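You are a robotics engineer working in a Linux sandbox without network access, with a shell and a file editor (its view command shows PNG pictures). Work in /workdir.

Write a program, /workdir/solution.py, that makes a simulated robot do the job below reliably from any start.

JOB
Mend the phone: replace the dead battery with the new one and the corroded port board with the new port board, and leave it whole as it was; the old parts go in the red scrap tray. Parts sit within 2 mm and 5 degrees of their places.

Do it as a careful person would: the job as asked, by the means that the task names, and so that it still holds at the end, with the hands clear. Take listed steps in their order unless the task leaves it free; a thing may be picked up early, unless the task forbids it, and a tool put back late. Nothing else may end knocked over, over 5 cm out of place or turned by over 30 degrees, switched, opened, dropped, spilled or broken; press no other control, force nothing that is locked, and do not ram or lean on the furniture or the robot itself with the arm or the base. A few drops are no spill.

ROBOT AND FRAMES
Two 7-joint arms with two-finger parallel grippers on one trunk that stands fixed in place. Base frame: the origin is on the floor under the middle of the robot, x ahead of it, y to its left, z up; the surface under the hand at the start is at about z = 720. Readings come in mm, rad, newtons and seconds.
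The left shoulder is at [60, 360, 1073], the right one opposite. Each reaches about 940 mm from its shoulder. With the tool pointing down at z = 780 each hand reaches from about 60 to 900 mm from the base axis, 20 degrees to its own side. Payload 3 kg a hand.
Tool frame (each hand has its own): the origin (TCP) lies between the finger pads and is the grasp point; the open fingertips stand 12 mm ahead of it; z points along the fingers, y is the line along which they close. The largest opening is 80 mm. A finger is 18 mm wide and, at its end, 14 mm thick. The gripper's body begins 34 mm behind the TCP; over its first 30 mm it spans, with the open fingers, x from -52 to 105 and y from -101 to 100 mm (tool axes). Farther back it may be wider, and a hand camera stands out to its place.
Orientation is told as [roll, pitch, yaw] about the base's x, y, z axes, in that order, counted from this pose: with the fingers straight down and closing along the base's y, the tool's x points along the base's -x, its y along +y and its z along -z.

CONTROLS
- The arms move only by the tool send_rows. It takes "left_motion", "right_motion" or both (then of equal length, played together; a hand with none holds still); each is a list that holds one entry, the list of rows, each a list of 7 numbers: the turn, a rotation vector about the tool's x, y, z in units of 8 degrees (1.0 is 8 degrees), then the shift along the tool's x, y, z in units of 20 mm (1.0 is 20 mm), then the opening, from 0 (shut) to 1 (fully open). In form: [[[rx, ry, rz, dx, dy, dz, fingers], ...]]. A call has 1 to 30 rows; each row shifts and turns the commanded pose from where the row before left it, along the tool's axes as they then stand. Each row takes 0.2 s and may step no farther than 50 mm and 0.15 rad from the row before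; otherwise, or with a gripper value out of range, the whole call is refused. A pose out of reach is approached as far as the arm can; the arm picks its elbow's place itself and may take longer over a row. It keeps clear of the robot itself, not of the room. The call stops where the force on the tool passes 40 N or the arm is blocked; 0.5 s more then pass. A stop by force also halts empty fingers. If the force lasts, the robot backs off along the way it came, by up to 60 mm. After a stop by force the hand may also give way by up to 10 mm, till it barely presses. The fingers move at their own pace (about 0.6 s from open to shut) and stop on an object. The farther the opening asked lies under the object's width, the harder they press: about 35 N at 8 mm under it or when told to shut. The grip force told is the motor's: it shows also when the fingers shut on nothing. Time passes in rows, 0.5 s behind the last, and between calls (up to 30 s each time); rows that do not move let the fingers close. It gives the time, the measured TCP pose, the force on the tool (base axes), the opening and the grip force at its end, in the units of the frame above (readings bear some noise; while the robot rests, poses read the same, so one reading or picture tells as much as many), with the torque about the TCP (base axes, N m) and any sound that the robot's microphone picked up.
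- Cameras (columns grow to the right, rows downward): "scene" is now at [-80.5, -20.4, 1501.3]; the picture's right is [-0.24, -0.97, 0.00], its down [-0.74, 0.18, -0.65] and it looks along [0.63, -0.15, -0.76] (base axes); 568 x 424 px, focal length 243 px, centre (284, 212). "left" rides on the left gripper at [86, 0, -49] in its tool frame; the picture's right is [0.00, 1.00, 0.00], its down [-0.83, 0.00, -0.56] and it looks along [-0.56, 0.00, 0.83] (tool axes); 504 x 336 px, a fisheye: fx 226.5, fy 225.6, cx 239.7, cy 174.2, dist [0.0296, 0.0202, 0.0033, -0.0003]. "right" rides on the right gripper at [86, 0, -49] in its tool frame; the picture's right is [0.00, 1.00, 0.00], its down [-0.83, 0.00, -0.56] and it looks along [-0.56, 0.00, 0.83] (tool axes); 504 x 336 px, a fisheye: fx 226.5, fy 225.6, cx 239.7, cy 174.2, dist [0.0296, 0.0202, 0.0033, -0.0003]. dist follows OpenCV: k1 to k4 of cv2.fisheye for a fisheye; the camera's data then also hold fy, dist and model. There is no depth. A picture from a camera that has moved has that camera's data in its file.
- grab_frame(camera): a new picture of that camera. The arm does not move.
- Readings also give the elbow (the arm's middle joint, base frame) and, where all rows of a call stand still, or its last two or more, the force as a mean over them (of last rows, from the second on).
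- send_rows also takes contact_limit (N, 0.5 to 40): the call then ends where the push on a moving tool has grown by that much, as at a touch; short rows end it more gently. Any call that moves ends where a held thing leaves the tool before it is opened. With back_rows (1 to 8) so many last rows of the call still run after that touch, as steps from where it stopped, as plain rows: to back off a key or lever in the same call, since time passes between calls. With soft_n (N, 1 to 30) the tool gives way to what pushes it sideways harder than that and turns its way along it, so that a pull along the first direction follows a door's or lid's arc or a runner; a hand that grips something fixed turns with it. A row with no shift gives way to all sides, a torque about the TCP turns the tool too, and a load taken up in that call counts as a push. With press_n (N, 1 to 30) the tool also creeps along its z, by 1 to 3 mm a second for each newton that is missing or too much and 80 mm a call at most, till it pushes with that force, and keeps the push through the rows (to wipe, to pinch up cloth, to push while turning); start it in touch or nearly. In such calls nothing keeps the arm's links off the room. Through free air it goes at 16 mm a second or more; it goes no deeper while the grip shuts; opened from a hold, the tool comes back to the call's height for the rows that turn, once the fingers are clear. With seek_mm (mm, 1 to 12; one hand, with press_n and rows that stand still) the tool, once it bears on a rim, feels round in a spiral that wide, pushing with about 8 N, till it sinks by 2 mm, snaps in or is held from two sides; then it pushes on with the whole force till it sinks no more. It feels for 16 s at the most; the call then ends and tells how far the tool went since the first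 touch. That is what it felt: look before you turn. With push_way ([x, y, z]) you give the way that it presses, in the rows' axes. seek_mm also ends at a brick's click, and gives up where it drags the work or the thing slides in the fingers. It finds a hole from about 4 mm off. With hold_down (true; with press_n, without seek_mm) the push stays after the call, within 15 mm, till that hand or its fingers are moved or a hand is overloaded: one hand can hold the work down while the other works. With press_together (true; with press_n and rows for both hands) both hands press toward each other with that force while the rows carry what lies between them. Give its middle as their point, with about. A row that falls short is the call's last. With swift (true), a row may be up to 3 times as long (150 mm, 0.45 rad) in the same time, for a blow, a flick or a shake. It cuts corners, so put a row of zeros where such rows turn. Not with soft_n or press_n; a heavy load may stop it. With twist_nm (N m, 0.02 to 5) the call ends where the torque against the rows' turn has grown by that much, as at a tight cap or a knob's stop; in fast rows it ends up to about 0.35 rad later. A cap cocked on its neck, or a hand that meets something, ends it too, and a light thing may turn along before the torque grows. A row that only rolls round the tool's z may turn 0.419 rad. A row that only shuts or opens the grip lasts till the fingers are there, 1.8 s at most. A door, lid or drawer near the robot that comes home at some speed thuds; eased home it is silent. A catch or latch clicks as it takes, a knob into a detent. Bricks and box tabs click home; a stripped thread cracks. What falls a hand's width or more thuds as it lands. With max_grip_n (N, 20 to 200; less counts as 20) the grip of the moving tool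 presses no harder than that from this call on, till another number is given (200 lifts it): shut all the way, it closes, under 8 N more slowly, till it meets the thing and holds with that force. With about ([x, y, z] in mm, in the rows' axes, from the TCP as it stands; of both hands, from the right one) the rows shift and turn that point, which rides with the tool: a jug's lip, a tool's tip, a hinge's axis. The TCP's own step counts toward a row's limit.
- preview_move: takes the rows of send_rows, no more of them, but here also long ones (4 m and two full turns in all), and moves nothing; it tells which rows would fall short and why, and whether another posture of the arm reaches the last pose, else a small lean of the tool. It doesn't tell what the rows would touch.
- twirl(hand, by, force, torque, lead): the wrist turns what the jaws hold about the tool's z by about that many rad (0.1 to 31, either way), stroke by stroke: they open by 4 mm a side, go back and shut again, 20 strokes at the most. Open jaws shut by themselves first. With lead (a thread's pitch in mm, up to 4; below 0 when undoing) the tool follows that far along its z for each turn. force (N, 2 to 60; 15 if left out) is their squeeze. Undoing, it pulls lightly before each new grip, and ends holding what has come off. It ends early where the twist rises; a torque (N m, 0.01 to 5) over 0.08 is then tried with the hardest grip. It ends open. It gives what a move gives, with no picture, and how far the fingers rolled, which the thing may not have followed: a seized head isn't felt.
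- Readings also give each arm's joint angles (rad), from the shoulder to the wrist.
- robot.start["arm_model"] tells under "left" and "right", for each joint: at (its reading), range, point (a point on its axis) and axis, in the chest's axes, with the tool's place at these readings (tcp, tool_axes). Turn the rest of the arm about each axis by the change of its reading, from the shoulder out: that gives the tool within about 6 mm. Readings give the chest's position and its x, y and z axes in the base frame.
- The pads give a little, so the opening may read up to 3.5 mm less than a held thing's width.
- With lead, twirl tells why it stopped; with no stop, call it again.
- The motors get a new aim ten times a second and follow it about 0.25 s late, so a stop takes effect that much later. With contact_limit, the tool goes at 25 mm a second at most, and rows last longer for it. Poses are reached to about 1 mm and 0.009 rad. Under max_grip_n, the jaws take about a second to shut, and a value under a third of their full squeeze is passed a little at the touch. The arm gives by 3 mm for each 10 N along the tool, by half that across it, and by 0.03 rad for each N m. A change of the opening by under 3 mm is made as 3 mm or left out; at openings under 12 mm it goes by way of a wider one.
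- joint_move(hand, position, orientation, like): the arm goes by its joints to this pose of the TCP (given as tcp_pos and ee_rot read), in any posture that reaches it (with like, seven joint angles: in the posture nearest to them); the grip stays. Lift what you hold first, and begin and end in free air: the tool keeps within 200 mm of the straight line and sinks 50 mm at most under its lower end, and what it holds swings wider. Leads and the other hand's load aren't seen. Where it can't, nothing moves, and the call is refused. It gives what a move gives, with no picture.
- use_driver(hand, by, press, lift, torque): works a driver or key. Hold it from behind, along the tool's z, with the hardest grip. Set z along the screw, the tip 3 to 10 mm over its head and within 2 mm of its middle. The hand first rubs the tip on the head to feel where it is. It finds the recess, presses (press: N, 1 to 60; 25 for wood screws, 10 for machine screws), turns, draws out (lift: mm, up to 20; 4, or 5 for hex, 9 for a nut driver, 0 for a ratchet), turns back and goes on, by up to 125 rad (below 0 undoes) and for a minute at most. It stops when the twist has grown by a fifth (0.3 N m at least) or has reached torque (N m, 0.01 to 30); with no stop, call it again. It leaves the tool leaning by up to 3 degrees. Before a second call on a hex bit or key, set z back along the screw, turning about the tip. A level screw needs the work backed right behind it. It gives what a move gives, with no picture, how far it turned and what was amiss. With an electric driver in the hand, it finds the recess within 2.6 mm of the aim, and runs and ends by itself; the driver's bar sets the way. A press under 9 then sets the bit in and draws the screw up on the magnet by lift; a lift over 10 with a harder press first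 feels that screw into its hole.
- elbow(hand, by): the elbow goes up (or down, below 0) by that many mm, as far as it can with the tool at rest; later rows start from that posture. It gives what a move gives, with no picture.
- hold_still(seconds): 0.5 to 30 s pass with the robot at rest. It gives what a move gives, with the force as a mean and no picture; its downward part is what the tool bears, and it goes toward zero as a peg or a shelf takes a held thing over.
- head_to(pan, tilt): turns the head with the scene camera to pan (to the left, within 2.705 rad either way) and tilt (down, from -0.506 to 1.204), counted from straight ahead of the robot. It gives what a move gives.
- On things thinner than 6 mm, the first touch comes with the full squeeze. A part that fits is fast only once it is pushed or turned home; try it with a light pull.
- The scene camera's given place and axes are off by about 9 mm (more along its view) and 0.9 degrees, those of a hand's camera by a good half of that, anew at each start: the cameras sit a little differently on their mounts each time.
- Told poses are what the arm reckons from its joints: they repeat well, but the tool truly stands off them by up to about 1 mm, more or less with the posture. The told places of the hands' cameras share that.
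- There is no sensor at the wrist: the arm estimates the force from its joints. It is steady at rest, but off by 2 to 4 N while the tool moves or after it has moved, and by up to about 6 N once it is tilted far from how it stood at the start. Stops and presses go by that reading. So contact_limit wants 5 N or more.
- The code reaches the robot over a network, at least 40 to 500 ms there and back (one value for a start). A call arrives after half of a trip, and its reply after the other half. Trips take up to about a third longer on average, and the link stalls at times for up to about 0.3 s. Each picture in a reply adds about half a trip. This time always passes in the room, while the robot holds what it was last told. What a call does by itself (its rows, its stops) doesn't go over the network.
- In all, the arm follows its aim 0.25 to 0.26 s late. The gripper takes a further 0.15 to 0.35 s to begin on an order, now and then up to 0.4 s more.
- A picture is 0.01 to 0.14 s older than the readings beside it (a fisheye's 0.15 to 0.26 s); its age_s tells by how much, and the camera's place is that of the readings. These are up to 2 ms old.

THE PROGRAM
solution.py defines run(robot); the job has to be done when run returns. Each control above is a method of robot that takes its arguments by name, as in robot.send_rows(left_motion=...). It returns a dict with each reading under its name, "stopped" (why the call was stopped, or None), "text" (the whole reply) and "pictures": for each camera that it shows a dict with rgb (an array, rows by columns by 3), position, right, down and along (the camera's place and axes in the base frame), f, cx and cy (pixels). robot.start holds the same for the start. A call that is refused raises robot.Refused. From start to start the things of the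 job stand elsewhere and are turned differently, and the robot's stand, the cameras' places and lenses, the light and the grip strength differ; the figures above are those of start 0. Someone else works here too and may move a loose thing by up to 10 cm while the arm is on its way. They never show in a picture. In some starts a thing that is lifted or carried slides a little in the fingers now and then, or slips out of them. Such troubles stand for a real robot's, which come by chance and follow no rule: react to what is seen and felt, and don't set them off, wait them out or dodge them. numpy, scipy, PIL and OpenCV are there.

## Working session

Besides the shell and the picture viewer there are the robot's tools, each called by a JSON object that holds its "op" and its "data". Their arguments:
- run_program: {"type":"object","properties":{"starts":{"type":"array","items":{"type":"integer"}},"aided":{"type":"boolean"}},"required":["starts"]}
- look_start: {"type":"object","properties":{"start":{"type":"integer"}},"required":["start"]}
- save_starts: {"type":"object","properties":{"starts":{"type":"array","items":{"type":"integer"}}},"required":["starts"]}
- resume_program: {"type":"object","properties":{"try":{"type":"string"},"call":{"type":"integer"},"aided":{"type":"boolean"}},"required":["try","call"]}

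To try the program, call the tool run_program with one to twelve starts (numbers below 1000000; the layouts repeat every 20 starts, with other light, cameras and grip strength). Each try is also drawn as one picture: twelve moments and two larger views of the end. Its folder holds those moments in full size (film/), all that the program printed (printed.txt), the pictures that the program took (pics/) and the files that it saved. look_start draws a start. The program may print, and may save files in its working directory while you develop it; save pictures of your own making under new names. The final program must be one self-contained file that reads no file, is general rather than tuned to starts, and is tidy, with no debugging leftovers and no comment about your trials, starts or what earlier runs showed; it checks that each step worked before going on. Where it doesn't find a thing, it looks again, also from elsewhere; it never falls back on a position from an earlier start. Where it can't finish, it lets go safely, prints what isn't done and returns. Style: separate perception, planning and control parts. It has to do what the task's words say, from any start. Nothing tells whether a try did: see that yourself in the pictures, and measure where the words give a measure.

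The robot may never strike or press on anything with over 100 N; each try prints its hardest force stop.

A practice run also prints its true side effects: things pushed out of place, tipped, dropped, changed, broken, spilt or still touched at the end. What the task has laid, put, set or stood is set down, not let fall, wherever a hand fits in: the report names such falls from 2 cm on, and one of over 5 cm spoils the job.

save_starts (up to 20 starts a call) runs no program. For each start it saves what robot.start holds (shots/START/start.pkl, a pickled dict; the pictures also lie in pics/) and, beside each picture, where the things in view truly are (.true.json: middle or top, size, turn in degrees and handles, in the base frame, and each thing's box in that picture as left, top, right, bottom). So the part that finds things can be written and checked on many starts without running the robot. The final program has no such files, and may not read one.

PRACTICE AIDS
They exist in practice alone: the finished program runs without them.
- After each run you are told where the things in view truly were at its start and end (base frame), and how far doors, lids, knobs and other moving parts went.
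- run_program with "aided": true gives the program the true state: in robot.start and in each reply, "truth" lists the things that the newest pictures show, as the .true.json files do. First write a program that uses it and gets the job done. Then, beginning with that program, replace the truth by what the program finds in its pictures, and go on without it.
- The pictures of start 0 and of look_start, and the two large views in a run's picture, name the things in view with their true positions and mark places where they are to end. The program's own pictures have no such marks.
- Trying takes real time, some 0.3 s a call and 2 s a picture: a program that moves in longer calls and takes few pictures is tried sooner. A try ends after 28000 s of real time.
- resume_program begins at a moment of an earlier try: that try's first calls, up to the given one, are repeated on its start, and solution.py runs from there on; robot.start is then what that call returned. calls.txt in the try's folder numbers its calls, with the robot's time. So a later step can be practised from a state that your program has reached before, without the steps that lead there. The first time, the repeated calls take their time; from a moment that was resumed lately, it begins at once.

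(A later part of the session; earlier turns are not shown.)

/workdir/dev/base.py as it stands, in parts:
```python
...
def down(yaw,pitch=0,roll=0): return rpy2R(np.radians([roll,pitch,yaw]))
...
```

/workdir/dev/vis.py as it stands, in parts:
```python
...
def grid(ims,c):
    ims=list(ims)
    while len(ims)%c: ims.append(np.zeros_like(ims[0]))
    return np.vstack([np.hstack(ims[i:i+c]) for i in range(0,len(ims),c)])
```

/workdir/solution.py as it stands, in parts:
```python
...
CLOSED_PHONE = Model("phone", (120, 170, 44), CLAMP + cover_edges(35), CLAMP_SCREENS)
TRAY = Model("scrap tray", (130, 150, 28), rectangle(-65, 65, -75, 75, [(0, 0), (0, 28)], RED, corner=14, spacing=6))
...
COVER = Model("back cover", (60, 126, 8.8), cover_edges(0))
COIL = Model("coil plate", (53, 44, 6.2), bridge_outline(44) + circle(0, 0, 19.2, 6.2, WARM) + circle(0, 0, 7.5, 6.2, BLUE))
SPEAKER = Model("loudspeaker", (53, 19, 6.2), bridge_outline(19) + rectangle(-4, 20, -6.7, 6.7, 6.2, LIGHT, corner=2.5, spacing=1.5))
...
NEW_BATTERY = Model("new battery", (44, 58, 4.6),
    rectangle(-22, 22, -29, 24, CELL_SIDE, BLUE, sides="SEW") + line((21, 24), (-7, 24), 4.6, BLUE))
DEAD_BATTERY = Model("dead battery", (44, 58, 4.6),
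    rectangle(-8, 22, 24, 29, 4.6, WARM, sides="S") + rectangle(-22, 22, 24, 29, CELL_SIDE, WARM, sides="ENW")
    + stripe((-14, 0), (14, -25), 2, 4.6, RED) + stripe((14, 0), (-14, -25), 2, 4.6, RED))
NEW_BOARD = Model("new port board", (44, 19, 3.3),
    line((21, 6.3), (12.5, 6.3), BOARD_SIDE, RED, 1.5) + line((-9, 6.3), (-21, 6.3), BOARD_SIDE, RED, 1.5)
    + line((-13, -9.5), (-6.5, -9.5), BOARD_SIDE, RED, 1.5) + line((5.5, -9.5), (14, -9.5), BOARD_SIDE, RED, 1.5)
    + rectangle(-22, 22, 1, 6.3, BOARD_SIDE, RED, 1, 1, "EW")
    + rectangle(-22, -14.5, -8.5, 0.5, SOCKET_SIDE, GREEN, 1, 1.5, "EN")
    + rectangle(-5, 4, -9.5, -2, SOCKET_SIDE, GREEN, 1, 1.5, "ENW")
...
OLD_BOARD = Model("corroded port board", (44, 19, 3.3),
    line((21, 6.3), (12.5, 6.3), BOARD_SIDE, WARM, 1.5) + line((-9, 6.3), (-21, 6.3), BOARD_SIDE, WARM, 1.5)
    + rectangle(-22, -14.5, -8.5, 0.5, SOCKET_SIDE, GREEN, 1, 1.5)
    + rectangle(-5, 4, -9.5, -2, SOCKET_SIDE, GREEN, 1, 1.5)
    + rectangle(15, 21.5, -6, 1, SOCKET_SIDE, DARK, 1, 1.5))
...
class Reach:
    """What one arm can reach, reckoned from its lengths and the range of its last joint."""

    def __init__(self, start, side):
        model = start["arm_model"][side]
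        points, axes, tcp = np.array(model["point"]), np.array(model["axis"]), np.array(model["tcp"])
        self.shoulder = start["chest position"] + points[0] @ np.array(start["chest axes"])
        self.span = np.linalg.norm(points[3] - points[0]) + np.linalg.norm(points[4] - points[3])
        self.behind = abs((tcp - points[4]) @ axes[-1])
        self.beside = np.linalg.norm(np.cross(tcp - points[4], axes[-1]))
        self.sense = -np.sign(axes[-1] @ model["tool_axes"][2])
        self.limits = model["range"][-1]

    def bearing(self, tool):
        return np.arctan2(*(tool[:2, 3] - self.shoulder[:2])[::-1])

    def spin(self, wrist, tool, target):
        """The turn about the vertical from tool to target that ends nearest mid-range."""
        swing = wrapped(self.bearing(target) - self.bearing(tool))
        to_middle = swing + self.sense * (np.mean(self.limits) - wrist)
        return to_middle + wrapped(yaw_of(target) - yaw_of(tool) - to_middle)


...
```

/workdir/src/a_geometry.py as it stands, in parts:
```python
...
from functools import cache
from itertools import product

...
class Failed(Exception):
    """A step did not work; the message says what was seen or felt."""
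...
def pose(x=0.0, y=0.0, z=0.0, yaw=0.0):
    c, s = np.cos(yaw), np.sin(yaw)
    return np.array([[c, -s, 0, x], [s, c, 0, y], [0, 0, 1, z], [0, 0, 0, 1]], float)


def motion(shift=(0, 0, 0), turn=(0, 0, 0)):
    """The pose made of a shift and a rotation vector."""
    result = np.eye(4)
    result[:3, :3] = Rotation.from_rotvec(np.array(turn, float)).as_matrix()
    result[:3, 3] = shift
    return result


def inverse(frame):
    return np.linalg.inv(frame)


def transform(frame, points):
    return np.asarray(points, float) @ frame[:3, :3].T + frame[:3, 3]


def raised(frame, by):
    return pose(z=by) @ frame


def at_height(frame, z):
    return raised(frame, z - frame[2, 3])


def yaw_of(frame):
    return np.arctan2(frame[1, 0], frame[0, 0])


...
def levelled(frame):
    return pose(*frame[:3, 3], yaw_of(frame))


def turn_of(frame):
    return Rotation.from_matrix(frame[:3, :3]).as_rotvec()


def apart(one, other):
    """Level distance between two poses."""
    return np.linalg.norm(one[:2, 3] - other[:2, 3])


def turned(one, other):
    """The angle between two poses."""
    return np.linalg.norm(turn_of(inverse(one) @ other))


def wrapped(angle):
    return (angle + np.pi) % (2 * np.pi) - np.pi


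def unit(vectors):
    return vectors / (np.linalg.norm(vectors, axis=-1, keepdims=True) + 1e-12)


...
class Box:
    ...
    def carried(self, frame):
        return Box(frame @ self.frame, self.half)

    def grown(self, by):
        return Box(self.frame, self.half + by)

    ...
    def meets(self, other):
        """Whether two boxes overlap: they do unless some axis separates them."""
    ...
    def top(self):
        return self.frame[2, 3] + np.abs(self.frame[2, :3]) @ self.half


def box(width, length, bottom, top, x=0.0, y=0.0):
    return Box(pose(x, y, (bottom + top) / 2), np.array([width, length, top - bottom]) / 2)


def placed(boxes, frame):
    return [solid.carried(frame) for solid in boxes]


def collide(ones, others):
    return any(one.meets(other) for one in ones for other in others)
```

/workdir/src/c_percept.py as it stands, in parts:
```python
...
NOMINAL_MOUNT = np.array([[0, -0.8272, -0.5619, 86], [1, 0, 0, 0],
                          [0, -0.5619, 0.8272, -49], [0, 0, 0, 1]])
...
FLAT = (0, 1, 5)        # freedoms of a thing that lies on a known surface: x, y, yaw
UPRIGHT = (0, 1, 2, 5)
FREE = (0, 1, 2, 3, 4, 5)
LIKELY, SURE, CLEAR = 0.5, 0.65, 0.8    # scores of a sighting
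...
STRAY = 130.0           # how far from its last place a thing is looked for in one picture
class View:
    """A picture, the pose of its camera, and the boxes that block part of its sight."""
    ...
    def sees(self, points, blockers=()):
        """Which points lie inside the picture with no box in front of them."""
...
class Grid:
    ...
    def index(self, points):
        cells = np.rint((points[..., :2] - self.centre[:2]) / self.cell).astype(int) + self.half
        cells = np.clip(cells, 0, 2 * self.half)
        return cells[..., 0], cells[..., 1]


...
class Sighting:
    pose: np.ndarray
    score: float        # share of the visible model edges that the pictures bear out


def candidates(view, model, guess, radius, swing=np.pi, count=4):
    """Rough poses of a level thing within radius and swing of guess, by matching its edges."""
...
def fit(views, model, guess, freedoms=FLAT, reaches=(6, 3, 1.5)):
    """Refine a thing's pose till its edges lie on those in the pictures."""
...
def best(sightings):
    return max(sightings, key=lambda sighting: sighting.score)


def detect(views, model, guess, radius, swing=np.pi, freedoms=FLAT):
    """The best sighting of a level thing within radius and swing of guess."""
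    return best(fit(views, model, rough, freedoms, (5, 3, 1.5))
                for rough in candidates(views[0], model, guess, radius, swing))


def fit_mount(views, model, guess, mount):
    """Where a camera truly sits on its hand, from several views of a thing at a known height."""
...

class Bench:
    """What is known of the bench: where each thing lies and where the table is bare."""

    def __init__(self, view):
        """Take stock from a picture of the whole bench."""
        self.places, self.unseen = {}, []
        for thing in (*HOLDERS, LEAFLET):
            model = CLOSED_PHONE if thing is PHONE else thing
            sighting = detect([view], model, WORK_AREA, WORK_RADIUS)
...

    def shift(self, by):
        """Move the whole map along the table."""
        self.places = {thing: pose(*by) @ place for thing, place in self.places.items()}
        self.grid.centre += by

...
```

View /workdir/my/a.png

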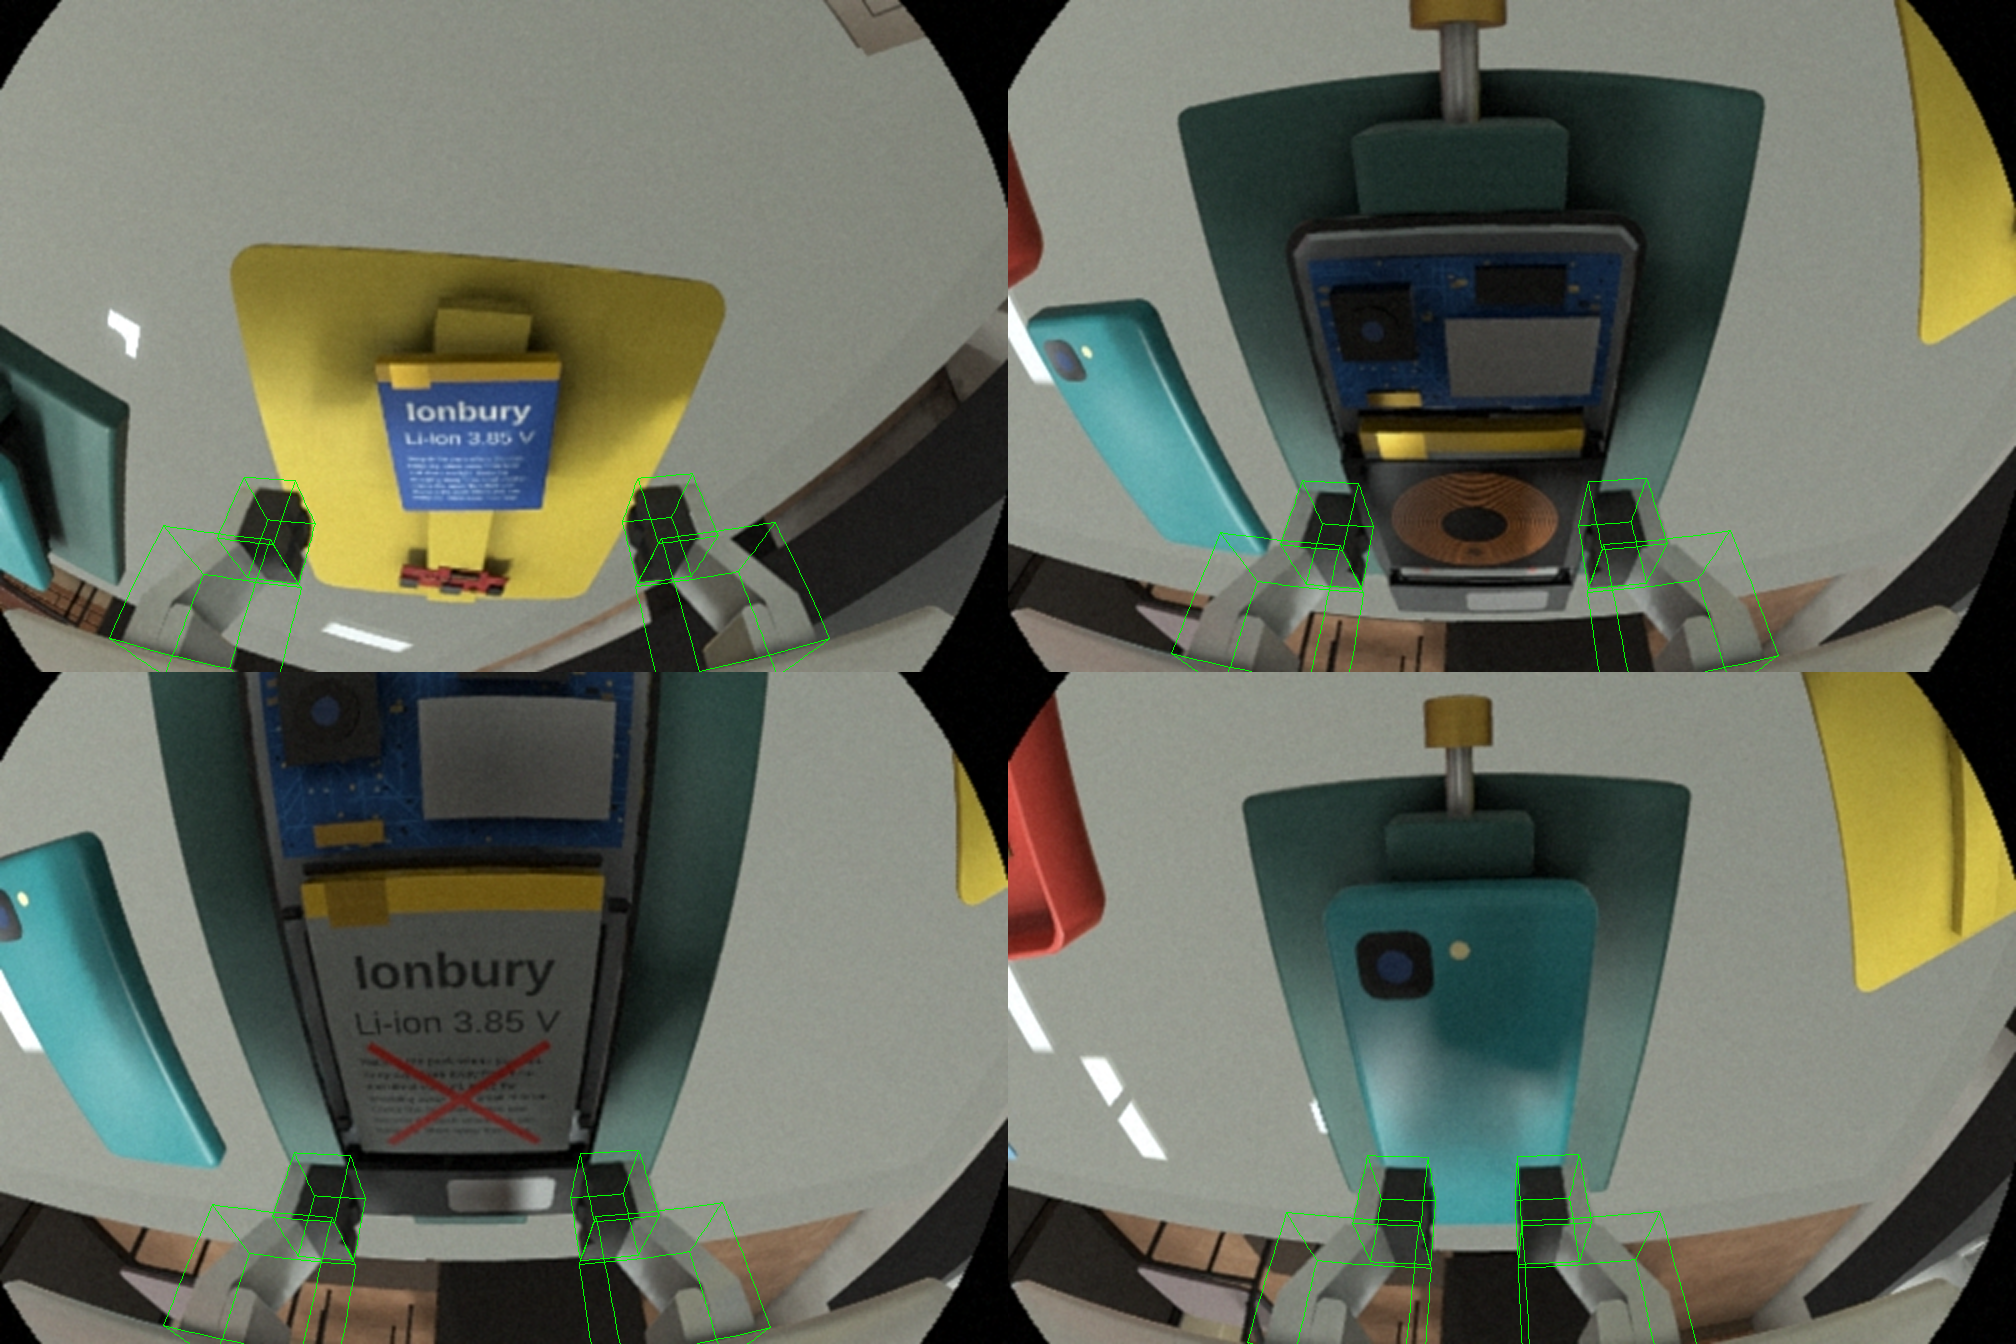

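```bash
cd /workdir && cat > src/d_plan.py <<'EOF'
# ======================================================================================
# Planning
# ======================================================================================

WIDEST, FINGERTIP = 80.0, 12.0
CARRY_HEIGHT = TABLE + 61       # of the tool; the fingertips just clear the phone
# The tool with its fingertips at the origin, closing along x, its camera toward y.
ACROSS = np.array([[0, 1, 0, 0], [1, 0, 0, 0], [0, 0, -1, FINGERTIP], [0, 0, 0, 1]])
TABLETOP = box(4000, 4000, 0, TABLE)


def hand_solids(opening, shut=None):
    """The hand in the tool's frame, with the room that the fingers sweep to the width shut."""
    inner = (opening if shut is None else shut) / 2
    solids = [box(92, 204, -130, -34, x=-6), box(80, 60, -90, -34, x=70)]
    for side, (width, thickness, back, front) in product(
            (1, -1), [(18, 14, -3, FINGERTIP), (22, 27, -34, -3)]):
        outer = opening / 2 + thickness
        solids.append(box(width, outer - inner, back, front, y=side * (inner + outer) / 2))
    return solids


class Reach:
    """What one arm can reach, reckoned from its lengths and the range of its last joint."""

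    def __init__(self, start, side):
        model = start["arm_model"][side]
        points, axes = np.array(model["point"]), np.array(model["axis"])
        hand = model["tcp"] - points[4]
        self.shoulder = start["chest position"] + points[0] @ np.array(start["chest axes"])
        self.span = 0.98 * np.linalg.norm(points[[3, 4]] - points[[0, 3]], axis=1).sum()
        self.behind, self.beside = abs(hand @ axes[-1]), np.linalg.norm(np.cross(hand, axes[-1]))
        self.sense = -np.sign(axes[-1] @ model["tool_axes"][2])
        self.limits = model["range"][-1]
        self.middle = 0.0       # yaw less bearing at which the last joint is in mid-range
        self.rest = motion(self.shoulder + [330, 0, 40], (0, np.pi, 0))

    def bearing(self, tool):
        return np.arctan2(*(tool[:2, 3] - self.shoulder[:2])[::-1])

    def note_wrist(self, tool, angle):
        self.middle = (yaw_of(tool) - self.bearing(tool)
                       - self.sense * (angle - np.mean(self.limits)))

    def twist(self, tool):
        return wrapped(yaw_of(tool) - self.bearing(tool) - self.middle)

    def slack(self, tool):
        shoulder = transform(inverse(tool), self.shoulder)
        return self.span - np.hypot(np.hypot(*shoulder[:2]) - self.beside,
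                                    shoulder[2] + self.behind)

    def covers(self, tool):
        return self.slack(tool) > 0 and abs(self.twist(tool)) < np.ptp(self.limits) / 2 - 0.3

    def leaning(self, frame, angle):
        """The frame tipped about its origin so that its top comes toward the shoulder."""
        bearing = self.bearing(frame)
        turn = angle * np.array([np.sin(bearing), -np.cos(bearing), 0])
        return motion(frame[:3, 3], turn) @ motion(-frame[:3, 3]) @ frame

    def path(self, start, end, step, eased=False):
        """Poses on the straight way to end, turning the way round that the wrist allows."""
        spin = self.twist(end) - self.twist(start) + self.bearing(end) - self.bearing(start)
        lean = turn_of(inverse(start) @ pose(yaw=-spin) @ end)
        shift = end[:3, 3] - start[:3, 3]
        rows = max(np.linalg.norm(shift) / step, (abs(spin) + np.linalg.norm(lean)) / 0.14)
        shares = np.linspace(0, 1, int(rows * (np.pi / 2 if eased else 1)) + 2)[1:]
        waypoints = []
        for share in (1 - np.cos(np.pi * shares)) / 2 if eased else shares:
            waypoints.append(pose(yaw=share * spin) @ start @ motion(turn=share * lean))
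            waypoints[-1][:3, 3] = start[:3, 3] + share * shift
        return waypoints


def fits(reach, tool, solids, obstacles):
    return reach.covers(tool) and not collide(placed(solids, tool), obstacles)


def route(reach, start, end, solids, obstacles):
    """The corners of the lowest clear way up from start and over to above end."""
    solids = [solid.grown(3) for solid in solids]
    for rise in (0, 10, 25, 60, 120, 200, 280):
        height = max(CARRY_HEIGHT + rise, start[2, 3], end[2, 3])
        corners = [at_height(start, height), at_height(end, height)]
        if not any(collide(placed(solids, tool), obstacles) for tool in reach.path(*corners, 10)):
            return corners
    raise Failed("the way is blocked")


def stance(place, extent):
    """A tool pose whose camera looks steeply down on a thing of this extent along its y."""
    camera_height = max(106, 0.8 * extent + 20)
    tool = levelled(place) @ pose(y=0.42 * extent - 70, z=camera_height - 61) @ ACROSS
    return at_height(tool, max(tool[2, 3], CARRY_HEIGHT))


def stereo_stances(reach, place, size, obstacles):
    """Pairs of tool poses, side by side, from which to look at a place; the best first."""
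    solids = [solid.grown(5) for solid in hand_solids(WIDEST)[:2]]
    inward = unit(reach.shoulder[:2] - place[:2, 3])
    options = product((0, 35, 70, 105), np.radians([0, 45, -45, 90, -90, 135, -135, 180]))
    for pull, turn in sorted(options, key=lambda option: option[0] + 70 * abs(option[1])):
        extent = np.abs([np.sin(turn), np.cos(turn)]) @ size[:2]
        middle = pose(*pull * inward) @ stance(levelled(place) @ pose(yaw=turn), extent)
        pair = [middle @ pose(y=side) for side in (-28, 28)]
        if all(fits(reach, tool, solids, obstacles) for tool in pair):
            yield pair


def circling_stances(reach, place, extent, obstacles):
    """Tool poses from which to look at a place from all sides, in the order of the wrist's turn."""
    solids = [solid.grown(30) for solid in hand_solids(WIDEST)]
    inward = unit(reach.shoulder[:2] - place[:2, 3])
    tools = []
    for turn in np.radians(np.arange(0, 360, 60)):
        options = [pose(*pull * inward) @ stance(levelled(place) @ pose(yaw=turn), extent)
                   for pull in (0, 35, 70)]
        tools += [tool for tool in options if fits(reach, tool, solids, obstacles)][:1]
    return sorted(tools, key=reach.twist)


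@dataclass
class Grip:
    part: Model
    hold: np.ndarray        # the tool's pose in the part's frame
    width: float            # of the part between the fingers
    opening: float          # of the fingers before and after
    plain: bool             # upright and across the part, as its seat wants it
    by_touch: bool = False  # the fingertips first come to stand on the ribs of the pocket


def grips(part):
    """All ways to hold a part, the best first."""
    lowest = 1.8 if part.catch else 0.9
    lifts = np.linspace(lowest, part.height - 1.6, 3)
    shifts = (0, -part.length / 4, part.length / 4) if part.length > 40 else (0,)
    for lean, quarters, lift, shift in product((0, 0.3, -0.3), (0, 2, 1, 3), lifts, shifts):
        width = part.size[quarters % 2]
        if width + 10 <= WIDEST and not (quarters % 2 and shift):
            hold = pose(0, shift, lift, quarters * np.pi / 2) @ motion(turn=(lean, 0, 0))
            hold = raised(hold, 9 * abs(lean)) @ ACROSS
            yield Grip(part, hold, width, width + 10, plain=not (lean or quarters % 2))


def can_hold(reach, grip, place, obstacles):
    solids = hand_solids(grip.opening, grip.width)
    return fits(reach, place @ grip.hold, solids, [TABLETOP, *obstacles])


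class Seat:
    """The goal of a part's own place in the phone."""
    holder = PHONE

    def reached(self, bench, part, within=1.4):
        seat, place = bench.seat(part), bench.places[part]
        return (apart(seat, place) < within and turned(seat, place) < within / 20
                and abs(seat[2, 3] - place[2, 3]) < within + 0.8)

    def spots(self, bench, reach, grip):
        seat = bench.seat(grip.part)
        if grip.plain and can_hold(reach, grip, raised(seat, 4), bench.solids(without=grip.part)):
            yield seat


class Scrap:
    """The goal of lying in the scrap tray."""
    holder = TRAY

    def reached(self, bench, part):
        inside = box(TRAY.width - 4, TRAY.length - 4, 0, TRAY.height).carried(bench.places[TRAY])
        return inside.holds(transform(bench.places[part], part.spots)).all()

    def spots(self, bench, reach, grip):
        obstacles = [solid.grown([4, 4, 0]) for solid in bench.solids(without=grip.part)]
        offsets = sorted(product(range(-42, 43, 14), repeat=2),
                         key=lambda offset: np.hypot(offset[0], abs(offset[1]) - 28))
        for lean, quarters, offset in product((0, 0.15, 0.3), range(4), offsets):
            flat = bench.places[TRAY] @ pose(*offset, TRAY_FLOOR, quarters * np.pi / 2)
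            spot = reach.leaning(flat, lean)
            load = placed(grip.part.solids + placed(hand_solids(grip.opening), grip.hold), spot)
            spot = raised(spot, flat[2, 3] - min(solid.bottom for solid in load))
            if (can_hold(reach, grip, raised(spot, 0.5), obstacles)
                    and not collide(placed(grip.part.solids, raised(flat, 0.5)), obstacles)):
                yield spot


class Aside:
    """The goal of lying on the bare table, with room round it for the fingers."""
    holder = None

    def reached(self, bench, part):
        return bench.places[part][2, 3] < TABLE + 2.5

    def spots(self, bench, reach, grip):
        part, phone = grip.part, bench.places[PHONE]
        obstacles = [solid.grown([8, 8, 0]) for solid in bench.solids(without=part)]
        room = [box(part.width + 44, part.length + 16, 0, part.height)]
        footprint = [(x * part.width, y * part.length, 0)
                     for x, y in product(np.linspace(-0.5, 0.5, 7), repeat=2)]
        options = product(range(-300, 301, 12), range(-300, 301, 12), (0, np.pi / 2, -np.pi / 2))
        for x, y, turn in sorted(options, key=lambda o: np.hypot(*o[:2]) + 50 * abs(o[2])):
            spot = phone @ pose(x, y, 0, turn)
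            if (bench.is_bare(transform(spot, footprint)) and reach.slack(spot @ grip.hold) > 20
                    and not collide(placed(room, spot), obstacles)
                    and can_hold(reach, grip, spot, obstacles)):
                yield spot


SEAT, SCRAP, ASIDE = Seat(), Scrap(), Aside()


def first(options):
    return next(iter(options), None)


def usable_grips(bench, reach, part):
    """The grips with which an arm can take a part from where it lies."""
    place, obstacles = bench.places[part], bench.solids(without=part)
    seated = SEAT.reached(bench, part, within=2)
    for grip in grips(part):
        if not seated:
            if can_hold(reach, grip, place, obstacles):
                yield grip
        elif grip.plain and can_hold(reach, grip, raised(place, 4), obstacles):
            yield grip if part.catch else replace(grip, opening=grip.width + 3, by_touch=True)


def plan_transfer(bench, reaches, part, goal):
    """The arm's reach, the grip and the goal of a part's next move; aside first, if need be."""
    for stage, reach in product((goal, ASIDE), reaches):
        for grip in usable_grips(bench, reach, part):
            if first(stage.spots(bench, reach, grip)) is not None:
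                return reach, grip, stage
    raise Failed(f"no hand can get at the {part.name}")


EOF
cat > src/e_control.py <<'EOF'
# ======================================================================================
# Control
# ======================================================================================

FINGERS_DOWN = np.diag([-1.0, 1, -1, 1])
ROW_SHIFT, ROW_TURN, ROWS_PER_CALL = 20.0, np.radians(8), 30
TOUCH_FORCE, GRIP_FORCE, PUSH_FORCE = 5, 20, 29
GIVE_ACROSS = 0.15      # mm for each newton
STANDOFF = 7.0          # the last stretch before a touch, which is crept


class Arm:
    """One arm: where it is told to be (aim), where it is (tool) and what it feels and hears."""

    def __init__(self, robot, side):
        self.robot, self.side = robot, side
        self.reach = Reach(robot.start, side)
        self.mount, self.height_error, self.calibrated = NOMINAL_MOUNT, 0.0, False
        self.grip, self.heard = None, ""
        self._read(robot.start)
        self.aim, self.aim_opening = self.tool, WIDEST

    def _read(self, reply):
        turn = Rotation.from_euler("xyz", reply[f"{self.side}_ee_rot"]).as_rotvec()
        told = motion(reply[f"{self.side}_tcp_pos"], turn) @ FINGERS_DOWN
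        self.tool = raised(told, -self.height_error)
        self.opening = reply[f"{self.side}_opening"]
        self.force = np.array(reply[f"{self.side}_ft_force"])
        self.reach.note_wrist(self.tool, reply[f"{self.side}_joint angles"][-1])
        self.heard += str(reply.get("heard", ""))

    def _follow(self, waypoints, **options):
        """Play one row for each waypoint; gives why the robot stopped early, or None."""
        for begin in range(0, len(waypoints), ROWS_PER_CALL):
            rows, aims = [], [self.aim]
            for waypoint in waypoints[begin:begin + ROWS_PER_CALL]:
                step = inverse(aims[-1]) @ waypoint
                # Rows count in hundredths, so each one takes up what the last left over.
                row = np.round([*turn_of(step) / ROW_TURN, *step[:3, 3] / ROW_SHIFT], 2)
                aims.append(aims[-1] @ motion(row[3:] * ROW_SHIFT, row[:3] * ROW_TURN))
                rows.append([*row.tolist(), float(self.aim_opening / WIDEST)])
            try:
                reply = self.robot.send_rows(**{f"{self.side}_motion": [rows]}, **options)
            except self.robot.Refused as refusal:
                raise Failed(f"the robot refused a move: {refusal}") from refusal
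            self._read(reply)
            self.aim = aims[-1]
            stop = reply["stopped"]
            if stop:
                nearest = min(aims, key=lambda aim: np.linalg.norm(aim[:3, 3] - self.tool[:3, 3]))
                on_line = "row's line" in stop and apart(nearest, self.tool) < 1.5
                self.aim = at_height(nearest, self.tool[2, 3]) if on_line else self.tool
                return stop
        return None

    def solids(self):
        """The hand and what it holds, in the tool's frame."""
        load = placed(self.grip.part.solids, inverse(self.grip.hold)) if self.grip else []
        return hand_solids(max(self.opening, self.aim_opening), self.opening) + load

    def move(self, *targets, step=40.0, still=0):
        """Move through free air from target to target, easing in and out."""
        waypoints = [waypoint for start, end in zip((self.aim, *targets), targets)
                     for waypoint in self.reach.path(start, end, step, eased=True)]
        goal = targets[-1]
        for _ in range(3):
            stop = self._follow(waypoints + [goal] * still)
            if stop:
                raise Failed(f"the {self.side} hand was {stop}")
            if np.linalg.norm((goal - self.tool)[:3, 3]) < 3 and turned(goal, self.tool) < 0.025:
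                return
            self.aim = self.tool
            waypoints = self.reach.path(self.aim, goal, 10)
        raise Failed(f"the {self.side} hand does not reach {goal[:3, 3].round()}")

    def creep(self, depth, step=0.6):
        """Go straight down by depth or till something is touched; true if it was."""
        waypoints = self.reach.path(self.aim, raised(self.aim, -depth), step)
        return bool(self._follow(waypoints, contact_limit=TOUCH_FORCE))

    def descend(self, target, beyond=0.0, within=1.5):
        """From above, line up on target and come down on it; true if something was touched."""
        near = raised(target, STANDOFF)
        depth = self.tool[2, 3] - near[2, 3]
        if depth > 8 and self.creep(depth, step=3):
            return True
        self.move(near, step=10)
        for _ in range(4):
            error = (near - self.tool)[:3, 3]
            if np.abs(error[:2]).max() <= within:
                break
            self._follow([pose(*0.6 * error[:2]) @ self.aim])
        return self.creep((self.aim[2, 3] + self.tool[2, 3]) / 2 - target[2, 3] + beyond)

    def open_to(self, width):
        self.aim_opening = min(width, WIDEST)
        self._follow([self.aim] * 3)
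        self.grip = None

    def close(self):
        self.aim_opening = 0
        self._follow([self.aim] * 4, max_grip_n=GRIP_FORCE)

    def holds(self):
        return self.grip is not None and abs(self.opening - self.grip.width) < 5

    def push_till_snap(self):
        """From a touch, push straight down ever harder, then ease off; true if a catch took."""
        rest, way, self.heard = self.force, [self.aim], ""
        while "snap" not in self.heard and self.force[2] < PUSH_FORCE and len(way) < 11:
            sideways = np.clip(GIVE_ACROSS * (self.force - rest)[:2], -0.8, 0.8)
            if self._follow([pose(*sideways, -1.8) @ self.aim]):
                break
            way.append(self.aim)
        self._follow(way[::-1])
        return "snap" in self.heard

    def set_height(self, height):
        """From now on, count the tool's present height as this one. The camera's stays."""
        error = self.tool[2, 3] - height
        self.height_error += error
        self.tool, self.aim = raised(self.tool, -error), raised(self.aim, -error)
        self.mount = raised(self.mount, -error)

    def look(self):
        picture = self.robot.grab_frame(camera=self.side)["pictures"][self.side]
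        fingers = [solid.grown(2.5) for solid in hand_solids(self.opening)[2:]]
        load = placed(self.grip.part.solids, inverse(self.grip.hold)) if self.grip else []
        return View(picture, self.tool, self.mount, placed(fingers + load, self.tool))


EOF
cat > src/f_job.py <<'EOF'
# ======================================================================================
# The job
# ======================================================================================

STEPS = [
    ("take off the back cover", COVER, ASIDE),
    ("take out the coil plate", COIL, ASIDE),
    ("take out the loudspeaker", SPEAKER, ASIDE),
    ("put the dead battery in the scrap tray", DEAD_BATTERY, SCRAP),
    ("put the corroded port board in the scrap tray", OLD_BOARD, SCRAP),
    ("fit the new port board", NEW_BOARD, SEAT),
    ("fit the new battery", NEW_BATTERY, SEAT),
    ("refit the loudspeaker", SPEAKER, SEAT),
    ("refit the coil plate", COIL, SEAT),
    ("refit the back cover", COVER, SEAT),
]
ATTEMPTS = 8
HEAD_POSES = [(0, 0.85), (-0.35, 0.85), (0.35, 0.85), (0, 0.6), (0, 1.1)]


class Repair:
    """Works with one arm at a time, while the other waits at rest."""

    def __init__(self, robot):
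        self.robot = robot
        self.arm, self.idle = Arm(robot, "right"), Arm(robot, "left")
        self.bench = None

    def prepare(self):
        for arm in (self.arm, self.idle):
            arm.move(at_height(arm.aim, arm.reach.rest[2, 3]), arm.reach.rest, still=2)
        self.bench = self.survey()
        tray = self.bench.places[TRAY] @ ACROSS
        if self.idle.reach.slack(tray) > self.arm.reach.slack(tray):
            self.arm, self.idle = self.idle, self.arm
        surveyed = self.bench.places[PHONE]
        phone = self.find_closed_phone(surveyed)
        self.bench.shift((phone - surveyed)[:2, 3])
        self.bench.note(PHONE, phone)
        self.calibrate(CLOSED_PHONE)
        self.locate(TRAY)

    def survey(self):
        for pan, tilt in HEAD_POSES:
            self.robot.head_to(pan=pan, tilt=tilt)
            try:
                return Bench(View(self.robot.grab_frame(camera="scene")["pictures"]["scene"]))
            except Failed as trouble:
                print(f"Looking again: {trouble}.")
        raise Failed("the phone, the scrap tray and the new parts were not all found")

    def find_closed_phone(self, guess):
        for tools in islice(stereo_stances(self.arm.reach, guess, (240, 240), self.obstacles()), 4):
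            sighting = detect(self.look_from(tools), CLOSED_PHONE, guess, STRAY, freedoms=FREE)
            if sighting.score > SURE:
                return at_height(levelled(sighting.pose), TABLE)
        raise Failed("the hand's camera does not find the phone")

    def calibrate(self, model):
        """Find how the camera sits on the hand, then feel for the height of the clamp's base."""
        arm, bench = self.arm, self.bench
        views = self.look_from(
            circling_stances(arm.reach, bench.places[PHONE], PHONE.length, self.obstacles()))
        mount, sighting = fit_mount(views, model, bench.places[PHONE], arm.mount)
        if sighting.score < SURE:
            raise Failed(f"the {arm.side} camera's pictures of the phone do not agree")
        arm.mount = mount
        bench.note(PHONE, sighting.pose)
        bench.track(views)
        astride = sighting.pose @ pose(y=-30, z=CLAMP_BASE) @ ACROSS
        self.travel(astride)
        if not arm.descend(astride, beyond=10) or arm.tool[2, 3] > astride[2, 3] + 10:
            raise Failed("the base of the phone's clamp was not felt")
        arm.set_height(astride[2, 3])
        arm.calibrated = True

    def change_arms(self):
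        self.travel(self.arm.reach.rest)
        self.arm, self.idle = self.idle, self.arm
        if not self.arm.calibrated:
            self.calibrate(self.bench.looks_of(PHONE))

    def obstacles(self):
        return self.bench.solids(without=self.arm.grip and self.arm.grip.part)

    def way_to(self, tool):
        return route(self.arm.reach, self.arm.aim, tool, self.arm.solids(), self.obstacles())

    def travel(self, tool):
        """Go to above a pose of the tool."""
        self.arm.move(*self.way_to(tool), step=25 if self.arm.grip else 40, still=1)

    def look_from(self, tools):
        views = []
        for tool in tools:
            self.arm.move(*self.way_to(tool), tool, still=2)
            views.append(self.arm.look())
        return views

    def locate(self, thing):
        """Measure where a thing is, searching for it if it is not where it was."""
        if not any(self.inspect(thing, guess) for guess in self.guesses(thing)):
            raise Failed(f"the {thing.name} is nowhere to be seen")

    def guesses(self, thing):
        """The thing's last place, then what looks like it from higher up and from all sides."""
        last = self.bench.places[thing]
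        yield last
        print(f"Searching for the {thing.name}.")
        for offset in [(0, 0), (-STRAY, 0), (STRAY, 0), (0, -STRAY), (0, STRAY)]:
            area = pose(*offset) @ levelled(last)
            for tool in circling_stances(self.arm.reach, area, 240, self.obstacles()):
                sighting = self.bench.spot(self.look_from([tool]), thing, area)
                if sighting.score > LIKELY:
                    yield sighting.pose

    def inspect(self, thing, guess):
        """Look closely at guess, moving over if the thing lies off it; true if it is found."""
        for _ in range(3):
            pairs = [first(stereo_stances(arm.reach, guess, thing.size, self.obstacles()))
                     for arm in (self.arm, self.idle)]
            if not pairs[0]:
                if not pairs[1] or self.arm.grip:
                    return False
                self.change_arms()
            sighting = self.bench.spot(self.look_from(pairs[0] or pairs[1]), thing, guess)
            if sighting.score < LIKELY:
                return False
            if apart(sighting.pose, guess) < 0.4 * thing.radius:
                break
            guess = sighting.pose
        if sighting.score > SURE:
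            self.bench.note(thing, sighting.pose)
        return sighting.score > SURE

    def bring(self, part, goal):
        """Move a part till it is seen at its goal and, if it has a catch, heard to snap in."""
        self.locate(part)
        for _ in range(ATTEMPTS):
            reach, grip, stage = plan_transfer(
                self.bench, (self.arm.reach, self.idle.reach), part, goal)
            if reach is self.idle.reach:
                self.change_arms()
            else:
                self.transfer(grip, stage)
            self.locate(part)
            if goal.reached(self.bench, part) and (goal is not SEAT or self.fasten(part)):
                return
        raise Failed(f"the {part.name} did not get to its place")

    def transfer(self, grip, goal):
        try:
            self.pick(grip)
            self.put(goal)
        except Failed as trouble:
            print(f"Trying again with the {grip.part.name}: {trouble}.")
            self.let_go()

    def pick(self, grip):
        arm, place = self.arm, self.bench.places[grip.part]
        target = place @ grip.hold
        arm.aim_opening = grip.opening
        self.travel(target)
        if grip.by_touch:
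            arm.descend(target, beyond=3, within=0.5)
        else:
            arm.descend(target)
        if arm.tool[2, 3] > target[2, 3] + 2.2:
            raise Failed("the fingers came down on something")
        arm.close()
        # Closing centres and squares the part; along the pads it stays where it lay.
        along, _, deep = transform(inverse(target), arm.tool[:3, 3])
        arm.grip = replace(grip, hold=grip.hold @ pose(along, 0, deep), opening=grip.width + 8)
        if arm.holds():
            arm.move(raised(arm.aim, 11), step=5)
        if not arm.holds():
            raise Failed(f"the fingers closed to {arm.opening:.0f} mm")

    def put(self, goal):
        arm, bench = self.arm, self.bench
        for _ in range(4):
            self.travel(self.next_spot(goal) @ arm.grip.hold)
            view = arm.look()
            arm.grip.hold = fit_hold(view, arm.grip.part, arm.grip.hold)
            if goal.holder not in (None, *bench.track([view])):
                self.locate(goal.holder)
                continue
            spot = self.next_spot(goal)
            target = spot @ arm.grip.hold
            if apart(target, arm.tool) > 3 or turned(target, arm.tool) > 0.1:
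                continue
            arm.heard = ""
            touched = arm.descend(target, beyond=5, within=0.5 if goal is SEAT else 1.5)
            if not arm.holds():
                raise Failed("it left the fingers")
            if touched and arm.tool[2, 3] < target[2, 3] + 3.5:
                self.release()
                return
            if goal is not SEAT:
                bench.unseen += placed(arm.grip.part.solids, spot)
        raise Failed("it would not go down in its place")

    def next_spot(self, goal):
        spot = first(goal.spots(self.bench, self.arm.reach, self.arm.grip))
        if spot is None:
            raise Failed("there is no room to put it down")
        return spot

    def release(self):
        arm, grip = self.arm, self.arm.grip
        self.bench.note(grip.part, self.bench.rested(grip.part, arm.tool @ inverse(grip.hold)))
        arm.open_to(max(grip.opening, arm.opening + 8))

    def let_go(self):
        """Empty the hand after a mishap; what it still holds is set down."""
        if self.arm.holds():
            try:
                self.put(ASIDE)
            except Failed:
                if self.arm.holds():
                    self.arm.creep(self.arm.tool[2, 3] - TABLE - FINGERTIP, step=2)
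        if self.arm.grip:
            self.release()

    def fasten(self, part):
        """Push a seated part home if it has a catch; true if it then sits fast."""
        arm = self.arm
        if not part.catch or "snap" in arm.heard:
            return True
        top = self.bench.seat(part) @ pose(z=part.height) @ ACROSS
        arm.aim_opening = 20
        self.travel(top)
        if arm.descend(top, beyond=3) and arm.tool[2, 3] < top[2, 3] + 3.5:
            arm.push_till_snap()
        self.locate(part)
        return "snap" in arm.heard and SEAT.reached(self.bench, part)

    def withdraw(self):
        if self.bench:
            self.let_go()
            self.travel(self.arm.reach.rest)


def run(robot):
    repair, left = Repair(robot), list(STEPS)
    try:
        repair.prepare()
        while left:
            words, part, goal = left[0]
            repair.bring(part, goal)
            print(f"Done: {words}.")
            left.pop(0)
    except Failed as trouble:
        print(f"Stopped: {trouble}.")
        print(f"Not done: {'; '.join(words for words, _, _ in left)}.")
    try:
        repair.withdraw()
    except Failed as trouble:
        print(f"Not done: draw the hand back, as {trouble}.")
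EOF
python3 - <<'EOF'
p='/workdir/src/a_geometry.py'; s=open(p).read()
s=s.replace("from itertools import product","from itertools import islice, product")
s=s.replace('''        return self.frame[2, 3] + np.abs(self.frame[2, :3]) @ self.half
''','''        return self.frame[2, 3] + np.abs(self.frame[2, :3]) @ self.half

    @property
    def bottom(self):
        return 2 * self.frame[2, 3] - self.top
''')
open(p,'w').write(s)
p='/workdir/src/c_percept.py'; s=open(p).read()
i=s.index('    def shift(self, by):')
s=s[:i]+'''    def is_bare(self, points):
        return self.bare[self.grid.index(points)].all()

    def solids(self, without=None):
        return self.unseen + [solid for thing, place in self.places.items()
                              if thing is not without for solid in placed(thing.solids, place)]

    def seat(self, part):
        return self.places[PHONE] @ part.seat

    def lying_on(self, holder):
        room = box(holder.width, holder.length, -5, 60).carried(self.places[holder])
        return [part for part, place in self.places.items()
                if part.seat is not None and room.holds(place[:3, 3])]

    def looks_of(self, holder):
        """A holder's model, partly hidden by what lies on it."""
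        into = inverse(self.places[holder])
        return replace(holder, solids=holder.solids + [
            part.solids[0].carried(into @ self.places[part]) for part in self.lying_on(holder)])

    def rested(self, part, place):
        """The pose of a part that lies level on whatever is under place."""
        seat, place = self.seat(part), levelled(place)
        if apart(place, seat) < 3 and turned(place, seat) < 0.1:
            return at_height(place, seat[2, 3])
        under = box(part.width - 4, part.length - 4, -500, 3).carried(place)
        tops = [solid.top for solid in self.solids(without=part) if solid.meets(under)]
        return at_height(place, max([TABLE] + [top for top in tops if top < under.top]))

    def shift(self, by):
        """Move the whole map along the table."""
        self.places = {thing: pose(*by) @ place for thing, place in self.places.items()}
        self.grid.centre += by

    def note(self, thing, place):
        """Record a thing's place; what lies on a holder goes along with it."""
        for part in self.lying_on(thing) if thing in HOLDERS else ():
            self.places[part] = place @ inverse(self.places[thing]) @ self.places[part]
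        self.places[thing] = place

    def track(self, views):
        """Follow the holders that the views show; gives those that were found."""
        found = []
        for holder in HOLDERS:
            last = self.places[holder]
            if np.mean([view.sees(transform(last, holder.spots)) for view in views]) > 0.35:
                sighting = self._spot_holder(views, holder, last)
                if sighting.score > SURE:
                    self.note(holder, sighting.pose)
                    found.append(holder)
        return found

    def spot(self, views, thing, guess):
        """The best sighting of a thing at guess or, failing that, round it."""
        if thing in HOLDERS:
            return self._spot_holder(views, thing, guess)
        self.track(views)
        sightings = [self._measure(views, thing, guess)]
        for height in sorted(TABLE + np.array([5, 20, 37]), key=lambda z: abs(z - guess[2, 3])):
            if best(sightings).score < CLEAR:
                sightings += [self._measure(views, thing, rough) for rough in
                              candidates(views[0], thing, at_height(guess, height), STRAY)]
        return best(sightings)

    def _spot_holder(self, views, holder, guess):
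        model = self.looks_of(holder)
        sighting = fit(views, model, guess)
        if sighting.score < CLEAR:
            return best([sighting, detect(views, model, guess, STRAY, swing=1.0)])
        return sighting

    def _measure(self, views, part, guess):
        """A part near guess: at rest on what is under it, unless the views tell otherwise."""
        free = fit(views, part, fit(views, part, guess, UPRIGHT).pose, FREE, (4, 2, 1.5))
        flat = fit(views, part, self.rested(part, free.pose), FLAT, (3, 1.5))
        return flat if flat.score > free.score - 0.08 else free


'''
s=s.replace('''class Bench:''','''def fit_hold(view, part, hold):
    """The tool's pose in the frame of a held part: hold, unless the part is seen to have slid."""
    expected = view.tool @ inverse(hold)
    sighting = best(fit([view], part, expected @ pose(y=slide), (0, 1, 2, 3, 4))
                    for slide in (0, -4, 4, -8, 8))
    slid = apart(expected, sighting.pose) > 1.3 or abs(turn_of(inverse(expected) @ sighting.pose)[0]) > 0.08
    return inverse(sighting.pose) @ view.tool if slid and sighting.score > SURE else hold


class Bench:''')
open(p,'w').write(s)
EOF
grep -n "pic right put\|pic right take" runs/010_start0/log.txt | awk '{print $1}' | cut -d: -f2 | tr '\n' ' '; sed -n 276,310p runs/010_start0/log.txt | cut -c1-120
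```

```text
66 68 72 74 77 119 121 125 127 130 140 142 149 151 154 217 219 224 226 229 234 236 239 241 244 278 280 284 286 289 295 297 304 306 309 343 345 353 355 358 371 376 378 382 384 387 406 413 415 419 421 424 445 276 t400 r n9 [411.  -91.6 742.3] [ -0.2  -0.1 110.2] o54.0 g0 F[1.2 1.9 1. ] CL  
277 t402 r n4 [411.  -91.6 742.4] [ -0.2  -0.1 110.1] o43.0 g20 F[1.3 1.9 1. ]   
278 pic right take
279 t405 r n12 [410.5 -91.9 780.3] [ -0.2  -0.1 110.1] o43.0 g20 F[ 0.3  1.3 -0.8]   
280 pic right take
281 t409 r n15 [609.6  30.9 780.3] [-0.1 -0.1 90.3] o43.0 g20 F[-1.2  1.   1. ]   
282 t410 r n1 [610.6  31.2 775.2] [-0.1 -0.1 90.3] o43.0 g20 F[-0.4  1.1  0.8]   
283 t410 r n1 [609.7  31.2 775. ] [-0.1 -0.1 90.3] o43.0 g20 F[-0.3  1.2  0.6]   
284 pic right put
285 t414 r n19 [609.5  31.4 769.2] [-0.1 -0.1 90.3] o43.0 g20 F[-1.   1.2  1.7] CL  in row 14 (right hand): changed by a
286 pic right put
287 t416 r n3 [609.5  31.4 769.1] [-0.1 -0.1 90.3] o52.0 g0 F[-0.8  1.2  0.7]   
288 t417 r n3 [609.5  31.6 790. ] [-0.1 -0.1 90.3] o52.0 g0 F[ 0.2  1.  -1.1]   
289 pic right put
290 t420 r n10 [ 451.9 -167.4  799.5] [  0.    0.1 124.8] o55.0 g0 F[ 0.2  1.1 -0.4]   
291 t422 r n8 [ 451.2 -166.4  750.5] [  0.1   0.1 124.8] o55.0 g0 F[-0.2 -0.1  3. ]   
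292 t423 r n1 [ 451.3 -166.6  750.7] [  0.1   0.1 124.8] o55.0 g0 F[-0.2 -0.2  3. ]   
293 t426 r n9 [ 451.5 -167.   742.8] [  0.1   0.1 124.8] o55.0 g0 F[-0.2  0.6  2.1] CL  
294 t428 r n4 [ 451.5 -167.1  742.8] [  0.1   0.1 124.8] o43.1 g17 F[-0.3  0.7  2. ]   
295 pic right take
296 t431 r n12 [ 451.9 -166.9  780.7] [  0.1   0.1 124.8] o43.1 g18 F[ 0.   1.3 -1.5]   
297 pic right take
298 t435 r n14 [609.8 -11.5 781.1] [ 0.2  0.  89.8] o43.1 g17 F[ 1.   1.4 -0.5]   
299 t436 r n1 [609.7 -12.3 775.1] [ 0.2  0.  89.8] o43.1 g17 F[1.1 1.1 0.3]   
300 t436 r n1 [609.6 -12.3 775.1] [ 0.1  0.  89.8] o43.1 g17 F[1.2 1.2 0.4]   
301 t437 r n1 [608.7 -12.  776. ] [ 0.1  0.  89.8] o43.1 g17 F[1.  0.9 0.2]   
302 t438 r n1 [608.4 -11.9 774.8] [ 0.2  0.  89.8] o43.1 g18 F[0.8 0.7 0.6]   
303 t439 r n1 [609.4 -11.5 775.2] [ 0.2  0.  89.8] o43.1 g17 F[0.6 0.9 0.4]   
304 pic right put
305 t443 r n20 [609.5 -12.2 769.3] [ 0.1  0.  89.9] o43.1 g21 F[0.3 0.5 1.1] CL  in row 16 (right hand): changed by as m
306 pic right put
307 t445 r n3 [609.6 -12.2 769.2] [ 0.1  0.  89.9] o52.0 g0 F[0.5 0.9 1. ]   
308 t446 r n3 [609.7 -11.5 789.8] [ 0.   0.  89.9] o52.0 g0 F[ 0.2  0.7 -1.6]   
309 pic right put
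310 t448 r n1 [609.7   7.6 800.1] [ 0.1  0.  89.9] o80.0 g0 F[-0.6  1.1 -0.7]   
```

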